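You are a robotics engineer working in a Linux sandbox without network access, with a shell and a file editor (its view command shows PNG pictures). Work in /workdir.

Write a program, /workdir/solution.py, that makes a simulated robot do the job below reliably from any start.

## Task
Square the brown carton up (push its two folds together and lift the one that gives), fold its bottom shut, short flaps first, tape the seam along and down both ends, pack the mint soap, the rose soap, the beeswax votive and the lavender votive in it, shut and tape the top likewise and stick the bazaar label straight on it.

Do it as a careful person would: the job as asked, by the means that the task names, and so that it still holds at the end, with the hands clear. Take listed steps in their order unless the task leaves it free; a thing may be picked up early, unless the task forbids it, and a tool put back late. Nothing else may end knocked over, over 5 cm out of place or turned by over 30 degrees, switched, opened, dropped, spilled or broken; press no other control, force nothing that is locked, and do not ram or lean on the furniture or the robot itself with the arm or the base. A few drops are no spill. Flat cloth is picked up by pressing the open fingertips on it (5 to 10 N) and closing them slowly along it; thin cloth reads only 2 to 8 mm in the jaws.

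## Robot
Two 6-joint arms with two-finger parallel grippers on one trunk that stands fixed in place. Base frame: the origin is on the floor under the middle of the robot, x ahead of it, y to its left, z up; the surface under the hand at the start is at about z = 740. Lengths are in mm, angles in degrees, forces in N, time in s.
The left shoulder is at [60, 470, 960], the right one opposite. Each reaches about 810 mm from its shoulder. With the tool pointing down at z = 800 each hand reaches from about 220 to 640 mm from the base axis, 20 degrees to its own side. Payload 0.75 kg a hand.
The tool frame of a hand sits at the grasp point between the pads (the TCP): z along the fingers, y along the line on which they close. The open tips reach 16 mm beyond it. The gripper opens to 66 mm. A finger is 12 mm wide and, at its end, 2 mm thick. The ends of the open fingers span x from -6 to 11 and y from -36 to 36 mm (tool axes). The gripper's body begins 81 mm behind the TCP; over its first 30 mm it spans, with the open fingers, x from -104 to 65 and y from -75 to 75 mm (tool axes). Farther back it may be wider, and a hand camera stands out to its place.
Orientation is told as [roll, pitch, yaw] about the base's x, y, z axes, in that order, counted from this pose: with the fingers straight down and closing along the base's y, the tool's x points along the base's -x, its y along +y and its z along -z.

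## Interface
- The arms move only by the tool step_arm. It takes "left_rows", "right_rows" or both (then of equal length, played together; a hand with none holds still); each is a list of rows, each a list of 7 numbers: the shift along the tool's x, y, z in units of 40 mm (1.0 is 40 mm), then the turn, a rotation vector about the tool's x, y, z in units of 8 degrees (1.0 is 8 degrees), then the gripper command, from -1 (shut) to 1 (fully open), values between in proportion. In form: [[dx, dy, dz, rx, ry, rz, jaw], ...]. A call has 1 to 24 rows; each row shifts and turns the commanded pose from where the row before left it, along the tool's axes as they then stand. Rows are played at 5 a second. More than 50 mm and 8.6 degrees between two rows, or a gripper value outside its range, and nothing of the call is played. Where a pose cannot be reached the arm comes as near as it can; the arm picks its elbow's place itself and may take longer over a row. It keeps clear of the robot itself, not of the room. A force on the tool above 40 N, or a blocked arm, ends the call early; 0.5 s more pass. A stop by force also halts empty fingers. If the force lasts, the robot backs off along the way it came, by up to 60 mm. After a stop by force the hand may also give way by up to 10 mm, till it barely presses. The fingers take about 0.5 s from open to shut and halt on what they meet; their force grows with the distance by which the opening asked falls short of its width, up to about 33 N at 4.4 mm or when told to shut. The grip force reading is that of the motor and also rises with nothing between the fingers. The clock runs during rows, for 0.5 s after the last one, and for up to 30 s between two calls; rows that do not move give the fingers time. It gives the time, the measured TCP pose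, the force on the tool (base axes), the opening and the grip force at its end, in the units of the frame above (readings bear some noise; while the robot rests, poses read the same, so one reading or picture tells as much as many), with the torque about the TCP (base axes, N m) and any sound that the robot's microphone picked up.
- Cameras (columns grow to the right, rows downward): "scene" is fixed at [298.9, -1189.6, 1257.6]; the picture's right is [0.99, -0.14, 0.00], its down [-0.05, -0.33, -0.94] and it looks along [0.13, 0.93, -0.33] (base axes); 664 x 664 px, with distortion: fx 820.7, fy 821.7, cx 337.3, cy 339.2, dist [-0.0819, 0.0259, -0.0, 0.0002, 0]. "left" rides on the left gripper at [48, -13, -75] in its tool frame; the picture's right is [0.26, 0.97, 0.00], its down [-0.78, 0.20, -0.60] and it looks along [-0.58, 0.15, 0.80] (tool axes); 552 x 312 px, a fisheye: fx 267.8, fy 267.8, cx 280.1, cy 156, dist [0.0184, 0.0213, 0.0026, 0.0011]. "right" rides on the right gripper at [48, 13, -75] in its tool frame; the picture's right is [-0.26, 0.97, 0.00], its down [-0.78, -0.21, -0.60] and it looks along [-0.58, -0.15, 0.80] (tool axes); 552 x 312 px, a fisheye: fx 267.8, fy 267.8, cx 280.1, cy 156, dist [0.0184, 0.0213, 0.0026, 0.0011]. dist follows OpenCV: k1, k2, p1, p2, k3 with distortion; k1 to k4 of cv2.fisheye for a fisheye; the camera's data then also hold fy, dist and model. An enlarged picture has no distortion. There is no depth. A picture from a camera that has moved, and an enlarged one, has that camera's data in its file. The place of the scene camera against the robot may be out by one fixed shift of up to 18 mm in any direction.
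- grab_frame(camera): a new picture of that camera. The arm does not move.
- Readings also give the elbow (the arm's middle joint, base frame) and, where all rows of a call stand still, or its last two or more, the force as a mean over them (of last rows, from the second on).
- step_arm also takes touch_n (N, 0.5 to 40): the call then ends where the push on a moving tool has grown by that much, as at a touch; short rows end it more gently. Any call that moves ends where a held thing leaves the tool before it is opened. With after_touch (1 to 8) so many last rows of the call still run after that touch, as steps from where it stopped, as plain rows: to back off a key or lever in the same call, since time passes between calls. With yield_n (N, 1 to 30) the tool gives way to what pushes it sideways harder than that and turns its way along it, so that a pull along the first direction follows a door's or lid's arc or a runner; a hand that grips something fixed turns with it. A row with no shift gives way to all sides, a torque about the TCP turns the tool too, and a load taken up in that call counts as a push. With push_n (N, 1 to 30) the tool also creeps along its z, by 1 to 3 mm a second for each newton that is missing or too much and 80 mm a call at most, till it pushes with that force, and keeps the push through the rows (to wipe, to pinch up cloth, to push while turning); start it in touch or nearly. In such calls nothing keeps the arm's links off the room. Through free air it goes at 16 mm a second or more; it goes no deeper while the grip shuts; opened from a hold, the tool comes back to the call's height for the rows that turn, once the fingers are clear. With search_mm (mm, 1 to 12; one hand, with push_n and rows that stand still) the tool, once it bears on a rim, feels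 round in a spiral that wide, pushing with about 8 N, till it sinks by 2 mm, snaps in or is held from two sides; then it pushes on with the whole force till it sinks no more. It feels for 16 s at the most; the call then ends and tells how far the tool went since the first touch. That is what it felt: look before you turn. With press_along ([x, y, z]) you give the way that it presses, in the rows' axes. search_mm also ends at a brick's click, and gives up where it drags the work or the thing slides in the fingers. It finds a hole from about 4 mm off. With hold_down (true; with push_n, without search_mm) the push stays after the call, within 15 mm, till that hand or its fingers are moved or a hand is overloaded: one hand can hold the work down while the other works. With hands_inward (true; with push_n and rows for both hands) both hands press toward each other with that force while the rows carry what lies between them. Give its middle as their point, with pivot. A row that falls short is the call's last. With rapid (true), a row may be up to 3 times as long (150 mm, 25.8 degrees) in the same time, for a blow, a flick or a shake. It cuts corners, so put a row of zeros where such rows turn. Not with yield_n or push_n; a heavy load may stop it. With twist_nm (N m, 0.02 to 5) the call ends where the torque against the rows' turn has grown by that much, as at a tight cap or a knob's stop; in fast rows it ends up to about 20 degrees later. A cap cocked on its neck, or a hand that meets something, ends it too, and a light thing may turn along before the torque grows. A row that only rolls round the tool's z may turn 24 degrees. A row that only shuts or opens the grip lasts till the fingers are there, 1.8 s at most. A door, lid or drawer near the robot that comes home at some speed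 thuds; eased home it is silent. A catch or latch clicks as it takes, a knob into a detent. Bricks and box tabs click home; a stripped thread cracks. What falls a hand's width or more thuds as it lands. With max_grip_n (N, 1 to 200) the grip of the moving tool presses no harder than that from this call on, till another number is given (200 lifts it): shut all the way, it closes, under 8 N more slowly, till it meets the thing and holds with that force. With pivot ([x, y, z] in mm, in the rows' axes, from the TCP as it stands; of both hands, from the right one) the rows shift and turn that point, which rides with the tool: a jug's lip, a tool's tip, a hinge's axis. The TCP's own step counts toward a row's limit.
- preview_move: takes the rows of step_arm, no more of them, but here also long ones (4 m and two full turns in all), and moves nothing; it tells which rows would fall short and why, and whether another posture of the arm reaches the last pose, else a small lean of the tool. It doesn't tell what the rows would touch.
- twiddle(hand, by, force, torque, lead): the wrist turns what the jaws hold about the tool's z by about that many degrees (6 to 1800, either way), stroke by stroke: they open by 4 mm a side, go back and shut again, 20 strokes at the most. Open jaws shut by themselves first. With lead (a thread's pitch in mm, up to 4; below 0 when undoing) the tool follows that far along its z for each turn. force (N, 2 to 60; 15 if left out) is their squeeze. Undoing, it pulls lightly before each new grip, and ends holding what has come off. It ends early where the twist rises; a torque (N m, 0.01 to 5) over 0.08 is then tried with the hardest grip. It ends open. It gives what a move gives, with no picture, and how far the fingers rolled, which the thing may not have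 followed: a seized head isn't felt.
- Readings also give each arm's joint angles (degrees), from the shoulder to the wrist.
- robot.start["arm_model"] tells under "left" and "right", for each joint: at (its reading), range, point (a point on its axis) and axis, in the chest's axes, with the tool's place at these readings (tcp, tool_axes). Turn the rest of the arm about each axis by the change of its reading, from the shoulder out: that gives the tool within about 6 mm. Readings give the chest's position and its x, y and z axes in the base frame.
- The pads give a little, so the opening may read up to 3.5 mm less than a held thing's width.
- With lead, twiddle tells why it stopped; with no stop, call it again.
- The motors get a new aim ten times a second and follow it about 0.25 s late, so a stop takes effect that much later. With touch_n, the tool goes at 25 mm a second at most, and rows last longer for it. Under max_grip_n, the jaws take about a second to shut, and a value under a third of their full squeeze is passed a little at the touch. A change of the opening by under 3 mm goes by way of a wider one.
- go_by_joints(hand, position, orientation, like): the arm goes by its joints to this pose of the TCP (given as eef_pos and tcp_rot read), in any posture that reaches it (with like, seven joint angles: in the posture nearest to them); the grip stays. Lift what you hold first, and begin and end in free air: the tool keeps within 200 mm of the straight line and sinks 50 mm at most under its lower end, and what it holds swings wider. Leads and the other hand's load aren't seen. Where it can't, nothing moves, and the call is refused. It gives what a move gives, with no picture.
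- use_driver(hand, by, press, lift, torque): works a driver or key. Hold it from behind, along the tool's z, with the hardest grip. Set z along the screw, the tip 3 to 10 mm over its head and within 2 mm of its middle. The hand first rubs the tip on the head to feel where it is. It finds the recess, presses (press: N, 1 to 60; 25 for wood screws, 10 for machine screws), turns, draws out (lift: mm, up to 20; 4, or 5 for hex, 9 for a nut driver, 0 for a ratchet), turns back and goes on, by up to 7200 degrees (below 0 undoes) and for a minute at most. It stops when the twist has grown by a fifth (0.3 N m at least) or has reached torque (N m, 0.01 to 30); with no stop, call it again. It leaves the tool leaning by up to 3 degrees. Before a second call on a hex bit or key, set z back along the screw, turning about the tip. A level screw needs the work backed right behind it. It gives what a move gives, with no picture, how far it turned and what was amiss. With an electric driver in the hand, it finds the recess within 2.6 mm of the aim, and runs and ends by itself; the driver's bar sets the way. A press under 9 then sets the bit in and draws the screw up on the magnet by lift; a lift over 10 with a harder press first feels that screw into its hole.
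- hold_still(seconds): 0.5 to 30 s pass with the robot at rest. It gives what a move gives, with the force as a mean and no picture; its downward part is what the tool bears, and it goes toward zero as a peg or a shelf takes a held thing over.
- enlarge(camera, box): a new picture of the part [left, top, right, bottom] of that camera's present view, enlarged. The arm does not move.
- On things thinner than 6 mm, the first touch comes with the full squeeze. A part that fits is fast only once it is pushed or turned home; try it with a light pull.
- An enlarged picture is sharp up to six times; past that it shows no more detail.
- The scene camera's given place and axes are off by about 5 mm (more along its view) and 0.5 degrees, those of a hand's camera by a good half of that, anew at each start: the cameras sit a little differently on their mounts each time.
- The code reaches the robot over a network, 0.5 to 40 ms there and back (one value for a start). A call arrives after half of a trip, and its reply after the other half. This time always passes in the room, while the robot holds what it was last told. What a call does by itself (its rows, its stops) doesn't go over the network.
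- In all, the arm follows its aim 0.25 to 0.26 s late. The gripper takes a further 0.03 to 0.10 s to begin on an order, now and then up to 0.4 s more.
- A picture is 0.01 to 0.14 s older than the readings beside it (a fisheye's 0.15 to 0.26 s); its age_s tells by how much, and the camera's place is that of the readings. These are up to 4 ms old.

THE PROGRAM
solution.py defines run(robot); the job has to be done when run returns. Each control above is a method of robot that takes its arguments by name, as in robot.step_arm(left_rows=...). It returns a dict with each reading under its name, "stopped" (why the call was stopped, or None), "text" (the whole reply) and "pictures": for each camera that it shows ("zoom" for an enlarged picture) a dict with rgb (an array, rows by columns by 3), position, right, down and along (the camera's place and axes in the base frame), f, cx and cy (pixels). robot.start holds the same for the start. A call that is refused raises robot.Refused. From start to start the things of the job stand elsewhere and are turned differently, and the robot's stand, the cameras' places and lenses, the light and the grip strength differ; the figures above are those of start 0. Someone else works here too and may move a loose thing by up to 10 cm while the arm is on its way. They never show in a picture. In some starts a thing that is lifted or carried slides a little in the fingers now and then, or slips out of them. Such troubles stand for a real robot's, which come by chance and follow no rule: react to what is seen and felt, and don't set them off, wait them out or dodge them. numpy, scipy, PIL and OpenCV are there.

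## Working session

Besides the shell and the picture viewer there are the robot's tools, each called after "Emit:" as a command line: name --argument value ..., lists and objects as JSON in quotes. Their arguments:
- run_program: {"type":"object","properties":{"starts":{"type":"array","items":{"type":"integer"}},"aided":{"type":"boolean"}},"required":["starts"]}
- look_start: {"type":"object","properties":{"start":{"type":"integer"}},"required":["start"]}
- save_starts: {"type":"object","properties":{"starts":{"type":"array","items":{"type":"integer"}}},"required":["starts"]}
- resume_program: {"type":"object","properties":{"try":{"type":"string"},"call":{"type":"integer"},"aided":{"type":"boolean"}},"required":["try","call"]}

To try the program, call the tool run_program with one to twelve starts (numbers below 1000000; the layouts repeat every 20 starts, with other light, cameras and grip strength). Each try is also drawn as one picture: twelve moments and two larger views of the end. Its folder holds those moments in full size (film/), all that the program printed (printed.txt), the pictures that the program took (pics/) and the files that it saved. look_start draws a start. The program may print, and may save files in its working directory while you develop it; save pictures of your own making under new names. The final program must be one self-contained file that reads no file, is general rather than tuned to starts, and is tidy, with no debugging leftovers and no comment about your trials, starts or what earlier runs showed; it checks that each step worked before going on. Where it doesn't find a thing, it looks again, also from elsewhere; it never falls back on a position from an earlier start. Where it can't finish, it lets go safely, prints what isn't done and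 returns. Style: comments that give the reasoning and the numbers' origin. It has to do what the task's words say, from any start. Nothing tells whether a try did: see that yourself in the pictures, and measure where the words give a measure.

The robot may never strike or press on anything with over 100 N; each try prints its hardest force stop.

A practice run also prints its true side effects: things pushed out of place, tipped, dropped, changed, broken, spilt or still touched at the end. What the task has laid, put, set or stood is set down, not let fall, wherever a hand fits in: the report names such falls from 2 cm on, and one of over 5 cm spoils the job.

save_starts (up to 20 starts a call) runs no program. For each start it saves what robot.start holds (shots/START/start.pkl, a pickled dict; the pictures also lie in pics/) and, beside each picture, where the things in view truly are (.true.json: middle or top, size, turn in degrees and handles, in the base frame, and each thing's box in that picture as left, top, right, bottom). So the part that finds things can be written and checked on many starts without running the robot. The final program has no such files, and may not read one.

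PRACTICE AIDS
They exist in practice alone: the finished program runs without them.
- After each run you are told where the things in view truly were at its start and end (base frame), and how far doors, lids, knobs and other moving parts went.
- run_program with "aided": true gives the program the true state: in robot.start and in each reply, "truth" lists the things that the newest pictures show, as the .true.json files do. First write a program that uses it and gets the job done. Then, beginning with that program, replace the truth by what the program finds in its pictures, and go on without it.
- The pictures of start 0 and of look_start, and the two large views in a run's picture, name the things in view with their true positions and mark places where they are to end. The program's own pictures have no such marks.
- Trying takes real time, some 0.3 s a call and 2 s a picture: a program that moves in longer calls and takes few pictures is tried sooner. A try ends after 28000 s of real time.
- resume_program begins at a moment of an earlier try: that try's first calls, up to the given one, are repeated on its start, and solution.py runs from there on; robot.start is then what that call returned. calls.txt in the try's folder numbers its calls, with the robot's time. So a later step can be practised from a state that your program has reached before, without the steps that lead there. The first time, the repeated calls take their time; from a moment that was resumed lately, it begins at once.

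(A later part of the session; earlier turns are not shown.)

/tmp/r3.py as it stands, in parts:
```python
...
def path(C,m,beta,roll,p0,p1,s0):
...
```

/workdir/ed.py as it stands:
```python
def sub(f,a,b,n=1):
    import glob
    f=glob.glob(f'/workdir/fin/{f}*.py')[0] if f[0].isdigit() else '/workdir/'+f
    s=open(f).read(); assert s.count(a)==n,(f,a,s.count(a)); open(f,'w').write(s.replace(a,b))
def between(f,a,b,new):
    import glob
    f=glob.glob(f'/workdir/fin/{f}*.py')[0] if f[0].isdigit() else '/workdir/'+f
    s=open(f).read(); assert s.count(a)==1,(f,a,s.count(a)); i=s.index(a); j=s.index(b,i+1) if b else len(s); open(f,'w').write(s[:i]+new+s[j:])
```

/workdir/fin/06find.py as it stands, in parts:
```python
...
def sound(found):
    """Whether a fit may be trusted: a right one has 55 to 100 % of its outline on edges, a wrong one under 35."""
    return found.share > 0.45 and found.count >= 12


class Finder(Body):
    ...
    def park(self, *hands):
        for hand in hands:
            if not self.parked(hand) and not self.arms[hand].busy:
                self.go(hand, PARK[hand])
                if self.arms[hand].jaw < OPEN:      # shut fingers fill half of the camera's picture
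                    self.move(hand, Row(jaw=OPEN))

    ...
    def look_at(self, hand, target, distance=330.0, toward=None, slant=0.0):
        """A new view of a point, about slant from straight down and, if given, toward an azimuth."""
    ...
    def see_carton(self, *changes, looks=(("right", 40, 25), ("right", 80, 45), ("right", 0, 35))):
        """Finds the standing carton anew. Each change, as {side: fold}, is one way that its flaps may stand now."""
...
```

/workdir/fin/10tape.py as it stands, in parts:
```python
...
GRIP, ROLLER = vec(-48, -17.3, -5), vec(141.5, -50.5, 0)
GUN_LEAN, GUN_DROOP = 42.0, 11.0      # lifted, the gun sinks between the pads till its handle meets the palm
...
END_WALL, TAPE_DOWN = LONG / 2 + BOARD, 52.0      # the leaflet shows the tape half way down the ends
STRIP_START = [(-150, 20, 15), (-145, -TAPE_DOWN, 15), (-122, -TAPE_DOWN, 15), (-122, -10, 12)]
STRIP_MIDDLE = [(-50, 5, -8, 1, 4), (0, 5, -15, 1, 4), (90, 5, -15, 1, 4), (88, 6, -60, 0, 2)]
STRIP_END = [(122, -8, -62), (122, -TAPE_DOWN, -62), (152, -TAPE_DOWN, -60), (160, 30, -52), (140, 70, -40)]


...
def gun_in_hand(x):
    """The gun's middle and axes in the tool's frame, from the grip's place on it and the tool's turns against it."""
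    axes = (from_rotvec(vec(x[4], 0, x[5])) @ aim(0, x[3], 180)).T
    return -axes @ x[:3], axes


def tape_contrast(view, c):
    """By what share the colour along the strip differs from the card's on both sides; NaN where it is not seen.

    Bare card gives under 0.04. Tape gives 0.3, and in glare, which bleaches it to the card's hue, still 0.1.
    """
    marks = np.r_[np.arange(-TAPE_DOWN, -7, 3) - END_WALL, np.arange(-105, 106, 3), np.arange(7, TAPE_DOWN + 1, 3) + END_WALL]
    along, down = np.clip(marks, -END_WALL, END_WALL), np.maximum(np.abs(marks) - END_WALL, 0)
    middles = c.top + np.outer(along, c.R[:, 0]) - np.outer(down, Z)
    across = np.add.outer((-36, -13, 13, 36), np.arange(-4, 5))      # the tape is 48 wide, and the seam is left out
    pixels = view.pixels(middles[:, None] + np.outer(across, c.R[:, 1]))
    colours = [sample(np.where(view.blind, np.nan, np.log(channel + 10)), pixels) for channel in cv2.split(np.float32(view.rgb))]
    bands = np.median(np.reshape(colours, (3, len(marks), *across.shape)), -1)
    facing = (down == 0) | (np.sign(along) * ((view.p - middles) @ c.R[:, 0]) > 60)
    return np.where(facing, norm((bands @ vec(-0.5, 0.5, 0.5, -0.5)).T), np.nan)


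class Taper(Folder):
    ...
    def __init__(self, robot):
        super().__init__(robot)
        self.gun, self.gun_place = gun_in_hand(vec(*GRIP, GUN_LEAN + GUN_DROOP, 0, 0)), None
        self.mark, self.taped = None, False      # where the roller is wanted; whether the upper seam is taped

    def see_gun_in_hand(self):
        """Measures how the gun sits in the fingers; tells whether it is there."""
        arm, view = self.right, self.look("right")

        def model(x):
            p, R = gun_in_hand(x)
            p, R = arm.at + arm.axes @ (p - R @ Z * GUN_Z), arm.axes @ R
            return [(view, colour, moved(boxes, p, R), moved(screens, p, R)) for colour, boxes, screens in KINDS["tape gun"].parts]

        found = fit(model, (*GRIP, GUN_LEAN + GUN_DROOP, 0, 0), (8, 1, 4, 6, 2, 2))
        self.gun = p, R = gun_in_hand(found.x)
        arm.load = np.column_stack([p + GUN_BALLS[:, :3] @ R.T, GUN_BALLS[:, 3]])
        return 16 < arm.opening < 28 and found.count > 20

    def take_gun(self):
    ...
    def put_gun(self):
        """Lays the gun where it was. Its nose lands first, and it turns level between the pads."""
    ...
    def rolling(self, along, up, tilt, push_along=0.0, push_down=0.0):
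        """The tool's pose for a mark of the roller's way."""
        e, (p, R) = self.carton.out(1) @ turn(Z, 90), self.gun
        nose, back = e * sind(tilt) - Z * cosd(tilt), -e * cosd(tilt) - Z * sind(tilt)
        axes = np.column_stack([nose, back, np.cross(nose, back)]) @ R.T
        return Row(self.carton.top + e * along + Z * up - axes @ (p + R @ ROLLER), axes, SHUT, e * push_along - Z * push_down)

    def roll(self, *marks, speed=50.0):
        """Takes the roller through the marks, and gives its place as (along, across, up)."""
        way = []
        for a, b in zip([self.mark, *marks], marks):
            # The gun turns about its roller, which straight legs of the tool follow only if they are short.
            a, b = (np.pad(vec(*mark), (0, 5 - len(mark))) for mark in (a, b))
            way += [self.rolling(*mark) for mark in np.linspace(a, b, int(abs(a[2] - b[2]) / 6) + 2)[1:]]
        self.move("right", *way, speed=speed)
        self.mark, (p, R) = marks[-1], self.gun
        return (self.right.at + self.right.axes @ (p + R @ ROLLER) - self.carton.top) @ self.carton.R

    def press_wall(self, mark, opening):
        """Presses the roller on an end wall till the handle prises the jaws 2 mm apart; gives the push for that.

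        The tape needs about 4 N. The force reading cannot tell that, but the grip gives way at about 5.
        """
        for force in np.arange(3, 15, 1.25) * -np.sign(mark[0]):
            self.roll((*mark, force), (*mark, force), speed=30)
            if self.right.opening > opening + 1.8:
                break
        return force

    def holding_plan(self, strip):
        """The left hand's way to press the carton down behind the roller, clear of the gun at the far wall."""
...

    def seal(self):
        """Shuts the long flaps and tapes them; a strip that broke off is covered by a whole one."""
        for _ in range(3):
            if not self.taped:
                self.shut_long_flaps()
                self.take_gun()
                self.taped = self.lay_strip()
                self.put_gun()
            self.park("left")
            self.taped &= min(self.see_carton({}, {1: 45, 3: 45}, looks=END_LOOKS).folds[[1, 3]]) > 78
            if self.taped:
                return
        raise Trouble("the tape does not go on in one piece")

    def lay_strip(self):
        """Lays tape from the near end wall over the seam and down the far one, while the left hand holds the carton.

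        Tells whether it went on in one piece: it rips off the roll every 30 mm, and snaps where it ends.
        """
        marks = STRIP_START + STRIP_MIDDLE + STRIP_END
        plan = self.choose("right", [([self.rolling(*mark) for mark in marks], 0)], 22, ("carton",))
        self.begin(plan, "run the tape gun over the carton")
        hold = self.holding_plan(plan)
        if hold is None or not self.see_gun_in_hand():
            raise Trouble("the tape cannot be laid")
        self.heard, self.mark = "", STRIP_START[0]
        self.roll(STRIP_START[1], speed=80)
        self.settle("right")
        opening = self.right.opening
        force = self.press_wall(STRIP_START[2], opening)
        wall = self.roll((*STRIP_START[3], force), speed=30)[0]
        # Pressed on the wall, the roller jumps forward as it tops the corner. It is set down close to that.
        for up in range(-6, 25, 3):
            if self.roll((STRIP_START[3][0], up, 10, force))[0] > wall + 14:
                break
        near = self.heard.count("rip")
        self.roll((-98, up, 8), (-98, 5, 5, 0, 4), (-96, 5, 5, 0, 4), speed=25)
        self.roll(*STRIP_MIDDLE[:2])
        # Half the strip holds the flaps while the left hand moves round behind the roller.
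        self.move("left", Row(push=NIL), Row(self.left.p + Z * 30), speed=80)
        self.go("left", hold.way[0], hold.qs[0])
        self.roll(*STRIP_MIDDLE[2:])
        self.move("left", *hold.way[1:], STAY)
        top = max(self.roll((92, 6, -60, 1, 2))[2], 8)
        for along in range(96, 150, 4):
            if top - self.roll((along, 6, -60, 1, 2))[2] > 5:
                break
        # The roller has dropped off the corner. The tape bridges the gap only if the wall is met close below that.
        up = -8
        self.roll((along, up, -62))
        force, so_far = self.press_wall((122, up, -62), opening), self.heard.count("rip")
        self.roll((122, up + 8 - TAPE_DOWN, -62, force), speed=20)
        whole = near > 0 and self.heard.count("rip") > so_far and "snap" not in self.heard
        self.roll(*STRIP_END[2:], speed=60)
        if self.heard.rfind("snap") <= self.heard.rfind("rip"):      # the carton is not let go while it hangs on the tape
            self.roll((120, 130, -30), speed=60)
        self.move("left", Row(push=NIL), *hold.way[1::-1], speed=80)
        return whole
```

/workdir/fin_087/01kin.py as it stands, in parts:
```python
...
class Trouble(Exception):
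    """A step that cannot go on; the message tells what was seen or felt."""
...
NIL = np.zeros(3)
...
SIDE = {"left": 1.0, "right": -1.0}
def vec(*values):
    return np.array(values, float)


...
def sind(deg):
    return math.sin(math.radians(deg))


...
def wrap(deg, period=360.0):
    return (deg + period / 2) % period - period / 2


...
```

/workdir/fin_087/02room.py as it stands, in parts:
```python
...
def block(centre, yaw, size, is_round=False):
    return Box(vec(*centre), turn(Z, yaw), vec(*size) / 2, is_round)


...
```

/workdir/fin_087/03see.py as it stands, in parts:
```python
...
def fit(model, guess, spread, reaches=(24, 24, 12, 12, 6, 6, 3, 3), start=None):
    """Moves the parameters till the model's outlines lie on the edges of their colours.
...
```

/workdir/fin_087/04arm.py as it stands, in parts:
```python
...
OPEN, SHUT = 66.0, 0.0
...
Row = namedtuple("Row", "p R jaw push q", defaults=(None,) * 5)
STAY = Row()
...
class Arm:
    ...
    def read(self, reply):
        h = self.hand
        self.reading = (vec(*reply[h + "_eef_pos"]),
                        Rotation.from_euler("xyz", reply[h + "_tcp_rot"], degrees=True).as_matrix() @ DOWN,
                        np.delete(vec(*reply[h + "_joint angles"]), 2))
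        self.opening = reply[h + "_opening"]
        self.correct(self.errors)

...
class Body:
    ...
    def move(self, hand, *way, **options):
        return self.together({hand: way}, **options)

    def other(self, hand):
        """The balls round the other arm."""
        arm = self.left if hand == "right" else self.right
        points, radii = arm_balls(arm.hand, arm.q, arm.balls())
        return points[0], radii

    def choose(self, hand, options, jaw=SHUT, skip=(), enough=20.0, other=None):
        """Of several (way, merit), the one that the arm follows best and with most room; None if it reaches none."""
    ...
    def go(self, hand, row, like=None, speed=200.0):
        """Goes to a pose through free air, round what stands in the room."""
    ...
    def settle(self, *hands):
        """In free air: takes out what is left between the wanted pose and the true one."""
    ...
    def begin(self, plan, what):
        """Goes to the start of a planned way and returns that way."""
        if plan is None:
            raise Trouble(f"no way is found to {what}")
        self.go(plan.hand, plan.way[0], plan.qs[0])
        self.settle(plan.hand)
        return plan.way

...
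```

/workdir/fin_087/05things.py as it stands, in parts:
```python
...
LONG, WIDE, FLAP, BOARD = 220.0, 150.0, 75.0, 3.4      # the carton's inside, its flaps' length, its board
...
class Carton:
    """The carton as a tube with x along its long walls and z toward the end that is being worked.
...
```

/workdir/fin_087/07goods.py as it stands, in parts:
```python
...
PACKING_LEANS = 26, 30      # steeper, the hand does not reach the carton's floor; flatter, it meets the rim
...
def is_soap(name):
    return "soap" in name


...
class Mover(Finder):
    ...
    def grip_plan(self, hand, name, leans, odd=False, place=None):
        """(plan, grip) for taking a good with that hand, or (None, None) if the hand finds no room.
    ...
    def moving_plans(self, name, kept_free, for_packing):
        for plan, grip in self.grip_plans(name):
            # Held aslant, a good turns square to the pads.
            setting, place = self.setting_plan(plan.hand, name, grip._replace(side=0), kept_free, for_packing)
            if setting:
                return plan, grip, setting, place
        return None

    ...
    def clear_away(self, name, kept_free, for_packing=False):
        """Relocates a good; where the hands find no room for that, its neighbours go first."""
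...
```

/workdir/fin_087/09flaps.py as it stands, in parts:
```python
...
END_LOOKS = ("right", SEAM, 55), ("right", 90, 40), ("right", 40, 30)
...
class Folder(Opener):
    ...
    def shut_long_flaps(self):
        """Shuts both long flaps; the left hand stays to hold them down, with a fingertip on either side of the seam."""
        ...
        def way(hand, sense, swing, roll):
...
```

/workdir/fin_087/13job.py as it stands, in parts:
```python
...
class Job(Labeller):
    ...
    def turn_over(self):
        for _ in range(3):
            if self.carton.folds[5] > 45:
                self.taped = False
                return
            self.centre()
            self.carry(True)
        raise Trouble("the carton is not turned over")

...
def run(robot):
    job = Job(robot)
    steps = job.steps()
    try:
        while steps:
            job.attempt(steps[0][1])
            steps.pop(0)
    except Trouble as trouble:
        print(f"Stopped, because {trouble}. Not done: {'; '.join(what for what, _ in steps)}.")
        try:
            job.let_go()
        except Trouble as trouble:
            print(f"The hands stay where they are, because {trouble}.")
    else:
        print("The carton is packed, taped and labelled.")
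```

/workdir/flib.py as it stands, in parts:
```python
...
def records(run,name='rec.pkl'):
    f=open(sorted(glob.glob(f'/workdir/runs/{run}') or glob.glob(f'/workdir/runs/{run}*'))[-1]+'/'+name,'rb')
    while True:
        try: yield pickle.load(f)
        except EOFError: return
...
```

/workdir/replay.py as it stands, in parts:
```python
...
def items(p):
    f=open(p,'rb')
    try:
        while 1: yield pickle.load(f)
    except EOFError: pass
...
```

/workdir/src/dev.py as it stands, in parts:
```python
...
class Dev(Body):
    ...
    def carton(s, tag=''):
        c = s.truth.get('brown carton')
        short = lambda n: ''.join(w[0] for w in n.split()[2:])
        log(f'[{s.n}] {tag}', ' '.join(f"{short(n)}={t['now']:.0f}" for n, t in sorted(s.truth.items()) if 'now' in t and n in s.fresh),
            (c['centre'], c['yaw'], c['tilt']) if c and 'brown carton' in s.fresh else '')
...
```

```bash
cd /workdir && cat > /tmp/e1.py <<'E'
from ed import *
import re
s=open('fin/10tape.py').read()
def rep(a,b):
    global s
    assert s.count(a)==1,a
    s=s.replace(a,b)
rep('''STRIP_END = [(122, -8, -62), (122, -TAPE_DOWN, -62), (152, -TAPE_DOWN, -60), (160, 30, -52), (140, 70, -40)]
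''','''STRIP_END = [(122, 0, -62), (122, -45, -62), (152, -45, -60), (160, 30, -52), (140, 70, -40)]
CREEP = 5.0      # pressed on a wall, the gun creeps sideways between the pads by 0 to 10 mm, always to the same side
''')
rep("Bare card gives under 0.04. Tape gives 0.3, and in glare, which bleaches it to the card's hue, still 0.1.","Bare card gives under 0.05. Tape gives 0.3 to 0.8, and down to 0.1 where glare bleaches it.")
rep('''        self.mark, self.taped = None, False      # where the roller is wanted; whether the upper seam is taped

    def see_gun_in_hand(self):
        """Measures how the gun sits in the fingers; tells whether it is there."""
''','''        self.mark, self.aside = None, 0.0      # where the roller is wanted, and how far across the seam to aim for that
        self.flaws = []

    def fit_gun(self):
        """How the gun sits in the fingers; a strong grip lets it droop less."""
''')
rep('''        found = fit(model, (*GRIP, GUN_LEAN + GUN_DROOP, 0, 0), (8, 1, 4, 6, 2, 2))
        self.gun = p, R = gun_in_hand(found.x)
''','''        return max((fit(model, (*GRIP, GUN_LEAN + droop, 0, 0), (8, 1, 4, 6, 2, 2)) for droop in (GUN_DROOP, 5, -1)),
                   key=lambda found: found.share)

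    def see_gun_in_hand(self):
        """Notes how the gun sits in the fingers; tells whether it is there."""
        arm, found = self.right, self.fit_gun()
        self.gun = p, R = gun_in_hand(found.x)
''')
rep('''        return Row(self.carton.top + e * along + Z * up - axes @ (p + R @ ROLLER), axes, SHUT, e * push_along - Z * push_down)
''','''        roller = self.carton.top + e * along + np.cross(Z, e) * self.aside + Z * up
        return Row(roller - axes @ (p + R @ ROLLER), axes, SHUT, e * push_along - Z * push_down)

    def roller(self, p, R):
        """The roller's place as (along, across, up) with the gun sitting like that in the fingers."""
        return (self.right.at + self.right.axes @ (p + R @ ROLLER) - self.carton.top) @ self.carton.R
''')
rep('''"""Takes the roller through the marks, and gives its place as (along, across, up)."""''','''"""Takes the roller through the marks, and gives its place."""''')
rep('''        self.mark, (p, R) = marks[-1], self.gun
        return (self.right.at + self.right.axes @ (p + R @ ROLLER) - self.carton.top) @ self.carton.R
''','''        self.mark = marks[-1]
        return self.roller(*self.gun)

    def steer(self):
        """Aims the roller back over the seam; tape that runs over 17 mm beside it does not hold."""
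        found = self.fit_gun()
        off = self.roller(*gun_in_hand(found.x) if sound(found) else self.gun)[1]
        self.aside -= np.clip(off + CREEP, -12, 12)
''')
rep('''        """Presses the roller on an end wall till the handle prises the jaws 2 mm apart; gives the push for that.

        The tape needs about 4 N. The force reading cannot tell that, but the grip gives way at about 5.
        """
        for force in np.arange(3, 15, 1.25) * -np.sign(mark[0]):
            self.roll((*mark, force), (*mark, force), speed=30)
            if self.right.opening > opening + 1.8:
                break
        return force
''','''        """Presses the roller on an end wall till the handle prises the jaws 1 mm apart; gives the mark for that.

        The tape needs about 3 N. The force reading cannot tell that, but the grip gives way at about 4.
        """
        along, up, tilt = mark
        for force in np.arange(3, 15, 1.25):
            # The gun tips as it gives, which lowers its roller the more the flatter it lies.
            mark = along, up - force * sind(tilt) * (tilt < 0) * 0.8, tilt, -force * np.sign(along)
            self.roll(mark, mark, speed=30)
            if self.right.opening > opening + 1:
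                break
        return mark
''')
a=s.index('    def seal(self):'); b=s.index('    def lay_strip(self):')
s=s[:a]+'''    def is_taped(self):
        """Whether the tape runs without a gap from one end wall to the other."""
        c, shown = self.carton, 0.0
        if min(c.folds[[1, 3]]) < 78:
            return False
        for right, left in ((0, 165), (-30, 135)):
            for hand, toward, end in (("right", right, -1), ("left", left, 1)):
                self.park(*set(SIDE) - {hand})
                view = self.look_at(hand, c.top + c.R[:, 0] * END_WALL * end, 270, c.yaw + toward, 52)
                shown = np.fmax(shown, tape_contrast(view, c))
            # A narrow gap is blurred, but still shows as a dip.
            if shown.min() > 0.12 and (shown[3:-3] > 0.55 * np.minimum(shown[:-6], shown[6:])).all():
                return True
        return False

    def seal(self):
        """Shuts the long flaps and tapes them; a strip with a gap is covered by another."""
        for _ in range(4):
            if self.is_taped():
                return
            self.shut_long_flaps()
            self.take_gun()
            self.lay_strip()
            self.put_gun()
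            self.park("left")
            self.see_carton({}, {1: 45, 3: 45}, looks=END_LOOKS)
        if min(self.carton.folds[[1, 3]]) < 78:
            raise Trouble("the tape does not hold the flaps")
        if not self.is_taped():
            self.flaws.append("one strip of tape has a gap")

'''+s[b:]
a=s.index('    def lay_strip(self):')
s=s[:a]+'''    def lay_strip(self):
        """Lays tape from the near end wall over the seam and down the far one, while the left hand holds the carton."""
        self.aside, marks = -CREEP, STRIP_START + STRIP_MIDDLE + STRIP_END
        plan = self.choose("right", [([self.rolling(*mark) for mark in marks], 0)], 22, ("carton",))
        self.begin(plan, "run the tape gun over the carton")
        hold = self.holding_plan(plan)
        if hold is None or not self.see_gun_in_hand():
            raise Trouble("the tape cannot be laid")
        self.heard, self.mark = "", STRIP_START[0]
        self.roll(STRIP_START[1], speed=80)
        self.settle("right")
        opening = self.right.opening
        force = self.press_wall(STRIP_START[2], opening)[3]
        wall = self.roll((*STRIP_START[3], force), speed=30)[0]
        # Pressed on the wall, the roller jumps forward as it tops the corner. It is set down close to that.
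        for up in range(-6, 25, 3):
            if self.roll((STRIP_START[3][0], up, 10, force))[0] > wall + 14:
                break
        self.roll((-98, up, 8), (-98, 5, 5, 0, 4), (-96, 5, 5, 0, 4), speed=25)
        self.steer()
        self.roll(*STRIP_MIDDLE[:2])
        # Half the strip holds the flaps while the left hand moves round behind the roller.
        self.move("left", Row(push=NIL), Row(self.left.p + Z * 30), speed=80)
        self.go("left", hold.way[0], hold.qs[0])
        self.roll(*STRIP_MIDDLE[2:])
        self.steer()
        self.move("left", *hold.way[1:], STAY)
        top = max(self.roll((92, 6, -60, 1, 2))[2], 8)
        for along in range(96, 150, 4):
            if top - self.roll((along, 6, -60, 1, 2))[2] > 5:
                break
        # The roller has dropped off the corner. The tape bridges the gap only if the wall is met close below that.
        up = -8 - self.roll((along, 0, -62))[2]
        self.steer()
        along, up, *rest = self.press_wall((STRIP_END[0][0], up, -62), opening)
        self.roll((along, up - 48, *rest), speed=20)
        self.roll(*STRIP_END[2:], speed=60)
        # The tape rips as it comes off the roll and snaps where it ends; the carton is not let go while it hangs on it.
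        if self.heard.rfind("snap") <= self.heard.rfind("rip"):
            self.roll((120, 130, -30), speed=60)
        self.move("left", Row(push=NIL), *hold.way[1::-1], speed=80)
'''
open('fin/10tape.py','w').write(s)
sub('13','''                self.taped = False
''','')
sub('13','''        print("The carton is packed, taped and labelled.")''','''        print("The carton is packed, taped and labelled" + "".join(f", but {flaw}" for flaw in job.flaws) + ".")''')
E
PYTHONPATH=. python3 /tmp/e1.py; grep -n "taped" fin/*.py | grep -v 10tape; cat fin/07goods.py fin/11pack.py
```

```text
fin/13job.py:76:        print("The carton is packed, taped and labelled" + "".join(f", but {flaw}" for flaw in job.flaws) + ".")


# ---------------------------------------------------------------- moving the goods

SEAM = 133.0      # the seam's azimuth at which the right wrist gets the gun over both ends of the carton
PACKING_LEANS = 26, 30      # steeper, the hand does not reach the carton's floor; flatter, it meets the rim
HANDOVER = vec(335, 65, TABLE_Z)      # beside the carton, where both hands reach well
# The hand's lean forward and sideways, its azimuth against the thing's yaw, and how far past the middle it grips.
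Grip = namedtuple("Grip", "lean side turn beyond")


def is_soap(name):
    return "soap" in name


def holding(name, place, grip, rise=0.0):
    """The tool's pose as it grips a good at a place: across a soap's width, or round a votive's upper half."""
    R = turn(Z, place[2] + grip.turn) @ turn(X, grip.side) @ aim(0, grip.lean)
    return Row(level(place, TABLE_Z + (24 if is_soap(name) else 30) + rise) + heading(place[2] + grip.turn) * grip.beyond, R)


def footprint(boxes):
    """Points round the edges of boxes, seen from above."""
    ring = np.array([a + (b - a) * t for a, b in zip(SQUARE, np.roll(SQUARE, -1, 0)) for t in np.arange(0, 1, 0.1)])
    return np.vstack([box.p + (np.clip(ring / norm(ring)[:, None] if box.round else ring, -1, 1) * box.half[:2]) @ box.R.T[:2]
                      for box in boxes])


def apart(points, boxes):
    """The least level distance from each of the points to the upright boxes."""
    return np.min([box_gaps(box._replace(half=box.half + Z * 1000), points) for box in boxes], 0)


class Mover(Finder):
    """Picks the goods up and sets them down."""

    def __init__(self, robot):
        super().__init__(robot)
        self.held = None      # the good in the fingers, with its hand and its grip

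    def grip_plan(self, hand, name, leans, odd=False, place=None):
        """(plan, grip) for taking a good with that hand, or (None, None) if the hand finds no room.

        Odd grips lean sideways, go off a soap's middle and open the jaws less, to get by other things.
        """
        options, jaw = {}, 59 if odd else OPEN
        turns, beyond = ((90, -90), (0, -16, 16)) if is_soap(name) else (range(-180, 180, 10 if odd else 15), (0,))
        for grip in product(leans, range(-30, 31, 10) if odd else (0,), turns, beyond if odd else (0,)):
            row = holding(name, self.places[name] if place is None else place, grip := Grip(*grip))
            if norm(row.p - row.R[:, 2] * HAND - shoulder(hand)) < UPPER + FORE:
                way = [Row(row.p - row.R[:, 2] * 35 + Z * 40, row.R, jaw), row, Row(row.p + Z * 60, row.R)]
                options[grip] = way, -abs(grip.lean - 26) / 6 - abs(grip.side) / 4 - abs(grip.beyond) / 8
        plan = self.choose(hand, options.values(), jaw, (name,), 12)
        if plan is None or plan.gap < (-4 if odd else 3) or plan.worth < -25:
            return None, None
        return plan, next(grip for grip, (way, _) in options.items() if way is plan.way)

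    def grip_plans(self, name):
        """The hands' ways to take a good: the plain ones, best first, and then the odd ones."""
        for leans, odd in ((15, 28, 40), False), (range(0, 65, 8), True):
            found = [pair for hand in SIDE if (pair := self.grip_plan(hand, name, leans, odd))[0]]
            yield from sorted(found, key=lambda pair: -pair[0].worth)

    def take(self, name, plan, grip):
        """Grips a good and lifts it. Tells whether it is held; if not, its place is known anew."""
        hand, arm = plan.hand, self.arms[plan.hand]
        self.park(*set(SIDE) - {hand})
        above = self.begin(plan, f"grip the {name}")[0]
        if self.find(name, [self.look(hand)]) > 15 or norm(arm.p - above.p) > 1:
            return False
        row = holding(name, self.places[name], grip)
        row = Row(row.p, row.R if is_soap(name) else above.R)
        if not self.move(hand, Row(row.p - row.R[:, 2] * 20 + Z * 15, row.R), row, speed=80, may_stop=True):
            self.move(hand, Row(jaw=SHUT), STAY, STAY, max_grip_n=20)
            arm.load = np.array([[*(row.R.T @ (level(self.places[name], TABLE_Z + 15) - row.p)), 42 if is_soap(name) else 31]])
            # The goods are 46 and 48 across: less as the pads give, more if held aslant.
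            if 40 < arm.opening < 56 and not self.move(hand, Row(row.p + Z * 60), speed=100, may_stop=True):
                self.forget(name)
                self.held = name, hand, grip
                return True
        arm.load = NO_LOAD
        self.move(hand, Row(jaw=OPEN), STAY, Row(above.p))
        self.find(name)
        return False

    def put(self, name, plan):
        """Sets the held good down at the end of the plan's way and draws the hand back along it."""
        arm = self.arms[plan.hand]
        *over, down = self.begin(plan, f"set the {name} down")
        self.move(plan.hand, *over[1:], Row(down.p + Z * 8), speed=80)
        self.feel(plan.hand, -Z, 24, lag=2)
        self.move(plan.hand, Row(jaw=arm.opening + 11), STAY, STAY)
        arm.load, self.held = NO_LOAD, None
        self.move(plan.hand, *over[::-1], speed=90)

    def put_aside(self):
        """Sets the held good on a free spot; one that has slipped out is noted as being below the hand."""
        name, hand, grip = self.held
        arm = self.arms[hand]
        place = level(arm.at, 0)
        if arm.opening > 40:
            plan, place = self.setting_plan(hand, name, grip._replace(side=0), [block(self.spot, SEAM, (LONG, WIDE, 1))], False)
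            self.put(name, plan)
        arm.load, self.held = NO_LOAD, None
        self.note(name, place)

    def free_spots(self, hand, name, kept_free):
        """Places on the table in that hand's reach, best first: those with room, near where the hands pass things."""
        spots = (CELLS + Z * TABLE_Z)[::4, ::4].reshape(-1, 3)
        things = [box for other, boxes in self.room.items() for box in boxes if other not in ("table", name)]
        things += at_place([block((-150, -17, TABLE_Z), 0, (200, 120, 1))], self.places["tape gun"])      # the hand's room
        room = np.minimum(apart(spots, things) - 45, apart(spots, kept_free) - 30)
        good = ((room > 0) & (norm((spots - shoulder(hand))[:, :2]) < 630)
                & (spots[:, 0] > self.edges[0] + 42) & (spots[:, 1] < self.edges[1] - 42))
        return spots[good][np.argsort((norm(spots - HANDOVER) / 6 - np.minimum(room, 30))[good])]

    def setting_plan(self, hand, name, grip, kept_free, for_packing):
        """(plan, place) for setting a good down outside those boxes, or (None, None)."""
        for spot in self.free_spots(hand, name, kept_free)[:60]:
            options = []
            for az in range(-180, 180, 15):
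                place = vec(*spot[:2], az - grip.turn)
                askew = abs(wrap(az - 75, 180)) * is_soap(name)      # from the way the right hand points there
                if apart(footprint(at_place(GOODS[name].solid, place)), kept_free).min() > 3:
                    options.append(([holding(name, place, grip, 60), holding(name, place, grip)], -askew / 4, place))
            plan = self.choose(hand, [option[:2] for option in options], 58, (name,), 10)
            if plan and plan.gap > 4:
                place = next(place for way, _, place in options if way is plan.way)
                packing = for_packing and self.grip_plan("right", name, PACKING_LEANS, place=place)[0]
                if not for_packing or packing and packing.worth > 4:
                    return plan, place
        return None, None

    def moving_plans(self, name, kept_free, for_packing):
        for plan, grip in self.grip_plans(name):
            # Held aslant, a good turns square to the pads.
            setting, place = self.setting_plan(plan.hand, name, grip._replace(side=0), kept_free, for_packing)
            if setting:
                return plan, grip, setting, place
        return None

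    def relocate(self, name, kept_free, for_packing=False):
        """Sets a good down outside those boxes, and if so asked where the right hand can take it for packing."""
        for _ in range(4):
            plans = self.moving_plans(name, kept_free, for_packing)
            if plans is None:
                return False
            plan, grip, setting, place = plans
            if self.take(name, plan, grip):
                self.put(name, setting)
                self.note(name, place)
                self.find(name, [self.look(plan.hand)])
                return True
        raise Trouble(f"the {name} could not be taken")

    def clear_away(self, name, kept_free, for_packing=False):
        """Relocates a good; where the hands find no room for that, its neighbours go first."""
        others = [other for other in GOODS if other != name and len(self.places[other]) == 3]
        others.sort(key=lambda other: norm((self.places[other] - self.places[name])[:2]))
        while not self.relocate(name, kept_free, for_packing):
            if not others:
                raise Trouble(f"no way is found to move the {name}")
            wanted = [block(self.places[name], 0, (150, 150, 1), True)] + [block(HANDOVER, 0, (110, 110, 1), True)] * for_packing
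            self.relocate(others.pop(0), kept_free + wanted)

    def in_the_way(self, boxes, plans=()):
        """The goods that stand in those boxes or would be brushed by a hand that follows one of the plans."""
        gaps = [self.room.gaps(plan.hand, plan.qs, self.arms[plan.hand].balls(SHUT)) for plan in plans]
        return [name for name in GOODS if name in self.places
                and (apart(footprint(self.room[name]), boxes).min() < 0 or any(each[name].min() < 3 for each in gaps))]


# ---------------------------------------------------------------- packing

FLOOR = 2 * BOARD      # the carton's floor over the table
FLARE = -18.0          # the gripper's bracket needs the long flaps to lean out by this much
# Places (along, across) from the carton's middle. They leave a finger's room between the goods,
# and keep them clear of the short flaps as those are creased.
SLOTS = {"mint soap": (35, 30), "rose soap": (-35, -30), "beeswax votive": (-25, 43), "lavender votive": (25, -43)}


def spreading(c, k, along, R, jaw, r):
    """The fingertips' way to bend a long flap outward, r from its crease, which resists with up to 450 N mm."""
    way = [tip_row(c.by_hinge(k, 22, up, along), R, jaw, NIL) for up in (110, r)]
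    for fold, moment in (0, 0), (-8, 200), (-20, 290), (-35, 380), (-50, 450), (-50, 450), (-32, 150), (-15, 0):
        fold = min(fold, c.folds[k] - moment / 16)      # a flap that is bent already is a spring of 16 N mm a degree
        normal = c.out(k) * cosd(fold) + Z * sind(fold)
        way.append(tip_row(c.on_flap(k, fold, r, along) - normal * 5, R, jaw, normal * moment / r))
    return way + [tip_row(c.by_hinge(k, 8, up, along), R, jaw, NIL) for up in (60, 110)]


class Packer(Taper):
    """Spreads the upright carton's long flaps and fills it."""

    def pull_apart(self):
        """Both hands bend the long flaps outward against each other."""
        c, pairs = self.carton, []
        self.park(*SIDE)
        for along in (25, 45, 65):
            # The left fingertip pulls between the two right ones, so that the light carton cannot spin away.
            options = [(spreading(c, 1, -along, aim(c.yaw + 90, lean, roll), OPEN, 60), 0) for lean, roll in product((-7, 0, 10), (0, 180))]
            right = self.choose("right", options, OPEN, ("carton flap 1",), 15)
            if right:
                points, radii = arm_balls("right", right.qs[3], self.right.balls(OPEN))
                axes = [aim(*way) for way in product(range(0, 360, 20), (10, 25, 40, 50), (0, 90, -90, 180))]
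                options = [(spreading(c, 3, along, R, SHUT, 50), -along / 10) for R in axes if R[:, 2] @ c.out(3) > -0.12]
                left = self.choose("left", options, SHUT, ("carton flap 3",), 15, (points[0], radii))
                pairs += [(left, right)] * bool(left)
        self.in_step(pairs, "spread the long flaps")
        self.park("left")

    def spread(self):
        """Bends the long flaps outward. The left arm is too soft for that, so the far one is finished by its edge."""
        for k in (1, 1, 1, 3, 3, 3):
            if self.carton.folds[k] > FLARE:
                self.centre()
                if k == 1:
                    self.pull_apart()
                else:
                    self.bend("right", k, -56)
                self.see_carton({k: -25}, {k: -10}, {1: -25, 3: -25})
        if max(self.carton.folds[[1, 3]]) > FLARE + 6:
            raise Trouble("the long flaps do not stay spread")
        self.centre()

    def packing_plan(self, name, grip):
        """The right hand's way into the carton, pointing across it and a little toward the nearest corner."""
        c, (along, across), options = self.carton, SLOTS[name], []
        spot = c.p + c.out(0) * along + c.out(3) * across
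        for yaw in (6, 12, 18, 26) if is_soap(name) else (5, 15, 25, 35):
            place = vec(*spot[:2], c.yaw - 90 * np.sign(across) + yaw * np.sign(along * across) - grip.turn)
            options.append(([holding(name, place, grip, 180), holding(name, place, grip, FLOOR)], -yaw / 10, place))
        load, self.right.load = self.right.load, NO_LOAD      # the good itself is meant to come close
        plan = self.choose("right", [option[:2] for option in options], 57, ("table",))
        self.right.load = load
        return plan, plan and next(place for way, _, place in options if way is plan.way)

    def over_carton(self, place):
        return self.carton is not None and self.carton.folds[5] > 45 and norm((place - self.carton.p)[:2]) < LONG * 0.7

    def see_packed(self, name, place):
        """Tells whether a good shows in the carton near that place."""
        for toward in (None, self.carton.yaw, self.carton.yaw - 90):
            view = self.look("right") if toward is None else self.look_at("right", level(place, TABLE_Z), 330, toward, 12)
            found = fit(lambda x: seen_parts([view], {**self.places, name: np.r_[x, FLOOR]}, [name], self.carton.boxes()),
                        place, (15, 15, 15), (16, 10, 6, 4, 3))
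            if sound(found):
                self.note(name, np.r_[found.x, FLOOR])
                return True
        return False

    def pack(self, name):
        round_carton = [block(self.carton.p, self.carton.yaw, (LONG + 30, WIDE + 70, 1))]
        for _ in range(7):
            if len(self.places[name]) > 3:      # it stands on the carton's floor
                self.see_carton()
                return
            plan, grip = self.grip_plan("right", name, PACKING_LEANS)
            if plan is None:
                self.clear_away(name, round_carton, True)
            elif self.take(name, plan, grip):
                plan, place = self.packing_plan(name, grip)
                self.put(name, plan)
                self.note(name, place)
                if not self.see_packed(name, place):
                    self.find(name)
        raise Trouble(f"the {name} could not be packed")
```

```bash
cd /workdir && cat > /tmp/e1.py <<'E'
from ed import *
sub('10','''            # The gun tips as it gives, which lowers its roller the more the flatter it lies.
            mark = along, up - force * sind(tilt) * (tilt < 0) * 0.8, tilt, -force * np.sign(along)
''','''            # Where the gun lies flat, it tips as the grip gives, and its roller would sink.
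            mark = along, up + force / 2 * (tilt < 0), tilt, -force * np.sign(along)
''')
sub('10','up = -8 - self.roll(','up = -11 - self.roll(')
E
PYTHONPATH=. python3 /tmp/e1.py; cat replay.py; grep -v "see \[" runs/087_start1/log.txt | sed -n '/spread the/,/SKIP/p' | cut -c1-170| head -30;  grep -v "see \[" runs/087_start5/log.txt | sed -n '/pack the mint/,/SKIP/p' | cut -c1-170 | head -16
```

```text
"""replay.py run N : state of the program after call N, from the nearest earlier checkpoint -> cks/run_N.txt"""
import sys,os,pickle,glob,re,shutil,copy
run,N=sys.argv[1],int(sys.argv[2]); D=f'/workdir/runs/{run}'
def items(p):
    f=open(p,'rb')
    try:
        while 1: yield pickle.load(f)
    except EOFError: pass
REC_={n:(name,k,r) for n,name,k,r in items(D+'/rec.pkl')}; PIC={v['n']:v for v in items(D+'/views.pkl')}
n0,ck=max((int(os.path.basename(p).split('_')[1]),p) for p in glob.glob(D+'/ck_*') if int(os.path.basename(p).split('_')[1])<=N)
os.makedirs('/tmp/rp',exist_ok=True); os.makedirs('/workdir/cks',exist_ok=True); os.chdir('/tmp/rp')
src=re.sub(r"STATE = '.*'",lambda m:f"STATE = '{open(ck).read()}'",open(D+'/solution.py').read())
G={'__name__':'sol'}; exec(compile(src,'sol','exec'),G)
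class Done(BaseException): pass
class R:
    Refused=type('Refused',(Exception,),{}); n=n0
    start=next(REC_[i][2] for i in range(n0,0,-1) if 'left_eef_pos' in REC_[i][2])
    def __getattr__(s,name):
        def f(**k):
            if R.n==N: raise Done
            R.n+=1; nm,k0,r=REC_[R.n]
            if nm!=name or len(k.get('right_rows',[]))!=len(k0.get('right_rows',[])): print('DIVERGED',R.n,name,nm); raise Done
            r=dict(r)
            if R.n in PIC: r['pictures']={PIC[R.n]['hand']:PIC[R.n]['pic']}
            return r
        return f
B=[]; init=G['Dev'].__init__
def i2(s,robot): init(s,robot); B.append(s)
G['Dev'].__init__=i2; G['Dev'].snap=lambda s,*a:setattr(s,'n',s.n) 
try: G['run'](R())
except Done: pass
b=B[0]; b.n=R.n; b.save('x'); shutil.move(f'ck_{R.n}_x.txt',f'/workdir/cks/{run}_{R.n}.txt'); print('saved',f'cks/{run}_{R.n}.txt')
p,Rg=b.gun; print('grip',-Rg.T@p,G['rotvec']((G['aim'](0,0,180)@Rg).T),'carton',b.carton.p,b.carton.yaw,b.carton.folds)
[532] trouble in spread the top's long flaps : the left arm stays short of [ 320.  240. 1090.]
  [557] carry False
  [573] carry False
  [590] pull_apart
[608] t=1246 spread the top's long flaps | inside nan -47.0 tilt nan walls [87.4, 87.4, 92.6] bottom [89.8, 89.8, 90.2, 90.1] top [0.8, 0.4, -31.0, -24.5]
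  [608] take mint soap
   [616] left set the mint soap down: gap 15 worth 9 az -105 lean 28
  [631] take mint soap
   [638] left set the mint soap down: gap 15 worth 10 az -105 lean 28
  [651] take mint soap
   [656] left set the mint soap down: gap 15 worth 10 az -105 lean 28
  [670] take mint soap
   [675] left set the mint soap down: gap 15 worth 10 az -105 lean 28
  [689] take mint soap
   [695] left set the mint soap down: gap 15 worth 10 az -105 lean 28
[707] SKIP pack the mint soap take
[481] t=986 pack the mint soap [ 31.7 -21.9 -32.4] yaw 27 tilt 5
  [481] take rose soap
   [490] left set the rose soap down: gap 23 worth 9 az -105 lean 28
  [503] take rose soap
  [526] take rose soap
   [534] left set the rose soap down: gap 23 worth 9 az -105 lean 28
  [548] take rose soap
   [556] left set the rose soap down: gap 23 worth 10 az -105 lean 28
  [570] take rose soap
   [578] left set the rose soap down: gap 23 worth 10 az -105 lean 28
[589] SKIP pack the rose soap take
```

```bash
cd /workdir && cat > /tmp/st.py <<'E'
import sys; sys.path.insert(0,'/workdir')
from flib import *
import base64,zlib
def state(run,n,views=True):
    """Job with the state of checkpoint <= n"""
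    n0,ck=max((int(os.path.basename(p).split('_')[1]),p) for p in glob.glob(f'/workdir/runs/{run}/ck_*') if int(os.path.basename(p).split('_')[1])<=n)
    return load(open(ck).read(),next(r for i,nm,k,r in list(records(run))[n0-1::-1] if 'left_eef_pos' in r))
def load(text,start):
    class Rb: pass
    Rb.start=start; s=Job(Rb)
    def full(kind,v):
        if kind=='Carton': c=Carton.__new__(Carton); c.__dict__.update(v); return c
        return globals()[kind](*v) if kind else v
    d,room,arms=pickle.loads(zlib.decompress(base64.b64decode(text)))
    s.__dict__.update({k:full(*v) for k,v in d.items()}); s.room.clear(); s.room.update({n:[full(*x) for x in bs] for n,bs in room.items()})
    for h,a in s.arms.items(): a.__dict__.update({k:full(*v) for k,v in arms[h].items()}); a.read(start)
    return s
E
cat > /tmp/f1.py <<'E'
from st import *
for run,n,name,ns in (('087_start1',608,'mint soap',(631,651,670)),('087_start5',481,'rose soap',(503,548,570))):
    b=state(run,n); R=list(records(run)); print(run,b.carton.p,b.places)
    rc=[block(b.carton.p,b.carton.yaw,(LONG+30,WIDE+70,1))]
    pl=b.moving_plans(name,rc,True); print('planned',pl[3],pl[1], b.grip_plan('right',name,PACKING_LEANS,place=pl[3])[0][3:])
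    for k in ns:
        t=[t for i in range(k,k-8,-1) for t in R[i][3].get('truth') or [] if t['name']==name][0]; print(k,t['centre'],t['yaw'])
    p0=pl[3]
    for dx,dy in ((0,0),(5,0),(-5,0),(0,5),(0,-5)):
        print(dx,dy,[ (lambda p:p and round(p.worth))(b.grip_plan('right',name,PACKING_LEANS,place=p0+vec(dx,dy,da))[0]) for da in range(-30,31,5)])
E
cd /tmp && python3 f1.py
```

```text
087_start1 [ 395.7 -198.3  792.4] {'label': array([570.9, 113. ,   4. ]), 'beeswax votive': array([469.6,  68. , -92.2]), 'mint soap': array([341.5,  78.3,  83.9]), 'lavender votive': array([ 334.1,  159.7, -111.1]), 'rose soap': array([ 513.6, -620. ,  164.2]), 'tape gun': array([ 473.1, -497.4,   13.8])}
planned [ 350.   60. -195.] Grip(lean=28, side=0, turn=90, beyond=0) (np.float64(7.283644656986468), np.float64(5.840094007485134))
631 [353.0, 60.0, 753.0] 166.0
651 [353.0, 59.0, 753.0] 166.0
670 [356.0, 59.0, 753.0] 166.0
0 0 [10, 10, 10, 10, 10, 9, 6, 5, 6, 10, 11, 10, 10]
5 0 [10, 10, 10, 10, 8, 6, 3, 3, 5, 10, 9, 9, 8]
-5 0 [10, 10, 10, 10, 11, 11, 9, 7, 8, 10, 11, 11, 11]
0 5 [10, 10, 10, 10, 10, 11, 9, 9, 10, 11, 11, 11, 11]
0 -5 [10, 10, 10, 10, 8, 5, 3, None, 2, 5, 7, 6, 6]
087_start5 [ 405.3 -188.3  792.4] {'label': array([572.4, 112.1,  -9. ]), 'lavender votive': array([555.4, -17.5, -86.5]), 'rose soap': array([444.8, 184.6, -89.1]), 'beeswax votive': array([ 334.5,  157.5, -108. ]), 'tape gun': array([ 550.6, -496.5,   12.4]), 'mint soap': array([ 398.2, -151.5,  157.9,    6.8])}
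planned [410.  80. -15.] Grip(lean=28, side=0, turn=-90, beyond=0) (np.float64(10.589089807718175), np.float64(9.026421338196705))
503 [412.0, 83.0, 753.0] 166.0
548 [393.0, 61.0, 753.0] 165.0
570 [393.0, 56.0, 753.0] 165.0
0 0 [8, 6, 8, 10, 10, 10, 9, 5, 3, 0, None, None, None]
5 0 [7, 7, 10, 10, 10, 10, 7, 4, 2, None, None, None, None]
-5 0 [9, 7, 7, 10, 10, 10, 10, 7, 4, 2, None, None, None]
0 5 [10, 10, 10, 10, 10, 10, 10, 9, 5, None, None, None, None]
0 -5 [3, 2, 4, 8, 10, 10, 6, 2, None, None, None, None, None]
```

```bash
cd /workdir && cat > /tmp/e1.py <<'E'
from ed import *
sub('07','''                askew = abs(wrap(az - 75, 180)) * is_soap(name)      # from the way the right hand points there''','''                askew = abs(wrap(az - 60, 180)) * is_soap(name)      # from the way the right hand points there''')
sub('07','''                packing = for_packing and self.grip_plan("right", name, PACKING_LEANS, place=place)[0]
                if not for_packing or packing and packing.worth > 4:
''','''                if not for_packing or all(self.grip_plan("right", name, PACKING_LEANS, place=place + off)[0] for off in SCATTER):
''')
sub('07','''# The hand's lean forward and sideways''','''SCATTER = (0, -8, 7), (8, 0, -7), (0, 8, -7), (-8, 0, 7)      # how far off in x, y and yaw a good may land
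# The hand's lean forward and sideways''')
sub('11','''        round_carton = [block(self.carton.p, self.carton.yaw, (LONG + 30, WIDE + 70, 1))]
''','''        no_use = [block(self.carton.p, self.carton.yaw, (LONG + 30, WIDE + 70, 1))]
''')
sub('11','''                self.clear_away(name, round_carton, True)
''','''                no_use.append(block(self.places[name], 0, (1, 1, 1)))
                self.clear_away(name, no_use, True)
''')
E
PYTHONPATH=. python3 /tmp/e1.py; cat fin/12label.py;  for s in 12 14; do grep -v "see \[" runs/087_start$s/log.txt | sed -n '/SKIP shut and tape the top/,$p' | cut -c1-200 | head -12; done
```

```text
# ---------------------------------------------------------------- the label

LABEL_Z, LABEL_LONG, LABEL_LEAN = 815.0, 114.0, 70.0
LABEL_ASIDE = 25.0      # the leaflet shows it lengthwise, a little to one side of the seam
LABEL_BITE = 16.0       # how far over its edge the fingertips go


def peeling(place, R):
    """The way to pinch the label's free edge and to peel it up and back off its feeder."""
    d = heading(place[2])
    edge = level(place, LABEL_Z) - d * LABEL_LONG / 2
    marks = (-50, 40), (-15, 0), (LABEL_BITE, 0), (6, 15), (-20, 60), (-55, 165)
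    return [tip_row(edge + d * along + Z * up, R) for along, up in marks]


def label_box(x):
    """The label by its middle, its azimuth and the angle at which it hangs."""
    return [Box(x[:3], turn(Z, x[3]) @ turn(Y, x[4]), vec(LABEL_LONG, 76, 0.6) / 2)]


class Labeller(Packer):
    """The left hand lays the label on; the right one rubs it down."""

    def __init__(self, robot):
        super().__init__(robot)
        self.pinch = None      # once the label is peeled: the tool's axes against it, the posture for laying it, and where it was

    def on_top(self, along, up):
        return self.carton.top + self.carton.R @ vec(along, -LABEL_ASIDE, up)

    def laying(self, R):
        """The label hangs down by 35 degrees, so its far end lands first, and the rest is rolled on."""
        return [tip_row(self.on_top(along, up), turn(Z, self.carton.yaw + 180) @ R)
                for along, up in ((30, 150), (30, 60), (37, 35), (43, 12), (70, 16), (95, 55))]

    def peeling_plan(self):
        """(plan, the tool's axes against the label, the posture for laying it); a far label is pinched at a slant."""
        place, found = self.places["label"], []
        for roll, side in product((90, -90), range(-40, 41, 10)):
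            R = aim(0, LABEL_LEAN, roll) @ turn(Y, side)
            peel = self.choose("left", [(peeling(place, turn(Z, place[2]) @ R), 0)], 36, ("label",), 12)
            lay = self.choose("left", [(self.laying(R), 0)], 16, ("carton flap",), 12)
            if peel and lay:      # the less the hand turns between the two, the less the label swings
                found.append((min(peel.worth, lay.worth) - abs(side) / 4 - norm(peel.qs[-1] - lay.qs[0]) / 10, peel, R, lay.qs[0]))
        if not found:
            raise Trouble("the left hand does not reach the label")
        return max(found, key=lambda each: each[0])[1:]

    def peel_label(self):
        self.park("right")
        for _ in range(3):
            self.find("label")
            peel, R, like = self.peeling_plan()
            self.go("left", peel.way[0]._replace(jaw=36), peel.qs[0])
            if self.find("label", [self.look("left")]) > 12 or norm(self.left.p - peel.way[0].p) > 1:
                continue
            way = peeling(self.places["label"], turn(Z, self.places["label"][2]) @ R)
            self.move("left", way[1])
            self.settle("left")
            self.move("left", way[2], Row(jaw=SHUT), STAY, STAY, STAY, max_grip_n=200)
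            self.move("left", *way[3:], speed=40)
            self.left.load = np.array([[*(Z * 16 + R.T @ vec(cosd(35), 0, -sind(35)) * far), 45] for far in (25, 55, 85)])
            self.pinch = R, like, self.places.pop("label")
            return
        raise Trouble("the label could not be taken")

    def see_label(self, middle, hang):
        """How far the label at about that place is turned against the seam; None if it is not there."""
        for slant in (25, 10):
            view = self.look_at("right", middle, 280, self.carton.yaw, slant)
            found = fit(lambda x: [(view, "white", label_box(x), ())], np.r_[middle, self.carton.yaw + 180, hang],
                        (12, 12, 2 + hang / 5, 8, 1 + hang / 3), (24, 16, 10, 6, 4, 3))
            if sound(found):
                return found.x[3] - self.carton.yaw - 180
        return None

    def rubbing_plan(self):
        options = [([tip_row(self.on_top(along, up), aim(self.carton.yaw + yaw, lean, roll), 44)
                     for along, up in ((-12, 70), (-12, 0), (-52, 0))], -abs(yaw) / 3)
                   for yaw, lean, roll in product((0, -15, -30), (15, 25, 35), (0, 180))]
        return self.choose("right", options, 44, ("carton",), other=self.other("right"))

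    def lay_label(self):
        """Lays the label on the carton, and lets go of it while the right hand holds it down."""
        for _ in range(3):
            if self.pinch is None:
                self.peel_label()
            R, like, feeder = self.pinch
            self.see_carton()
            self.park("right")
            self.go("left", self.laying(R)[0], like, 120)
            askew = self.see_label(self.on_top(-5, 129), 35)
            if askew is not None:
                break
            self.left.load, self.pinch = NO_LOAD, None
            self.note("label", feeder)
        else:
            raise Trouble("the label does not come off its feeder")
        way = self.laying(turn(Z, -askew) @ R)
        self.move("left", *way[:2], speed=50)
        self.settle("left")
        self.move("left", *way[2:4], speed=40)
        self.left.load = NO_LOAD
        above, down, _ = self.begin(self.rubbing_plan(), "hold the label down")
        self.move("right", Row(down.p + Z * 12), down, Row(push=-Z * 7), STAY, speed=50)
        # The lower finger is glued to the label, and comes off only while that is held down.
        self.move("left", Row(jaw=16), STAY, STAY, *way[4:], speed=30)
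        self.park("left")
        self.move("right", Row(push=NIL), above)

    def rub_label(self):
        above, down, _ = self.begin(self.rubbing_plan(), "rub the label down")
        for end in (64, -42):
            far = down.p + self.carton.R[:, 0] * end
            self.move("right", Row(down.p + Z * 10), down, Row(push=-Z * 6), Row(far), STAY, Row(push=NIL), Row(far + Z * 30), speed=40)
        self.move("right", above)
        askew = self.see_label(self.on_top(0, 1), 0)
        if askew is None or abs(askew) > 10:
            raise Trouble("the label does not lie straight on the carton")
[968] SKIP shut and tape the top lay_strip
[992] t=1893 shut and tape the top | inside nan -47.0 tilt nan walls [87.9, 87.9, 92.1] bottom [89.7, 89.7, 90.0, 90.0] top [90.4, 90.4, 90.3, 90.3]
  [993] peel_label
[1047] trouble in lay the label on : the label could not be taken
  [1060] peel_label
[1104] trouble in lay the label on : the label could not be taken
  [1121] peel_label
[1155] trouble in lay the label on : the label could not be taken
[1155] TROUBLE lay the label on the label could not be taken
[1031] SKIP shut and tape the top lay_strip
[1055] t=2026 shut and tape the top | inside nan -45.0 tilt nan walls [88.9, 88.9, 91.1] bottom [89.7, 89.7, 90.0, 90.0] top [90.8, 90.7, 90.4, 90.3]
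  [1056] peel_label
[1068] trouble in lay the label on : the label could not be taken
  [1082] peel_label
[1095] trouble in lay the label on : the label could not be taken
  [1109] peel_label
[1122] trouble in lay the label on : the label could not be taken
[1122] TROUBLE lay the label on the label could not be taken
```

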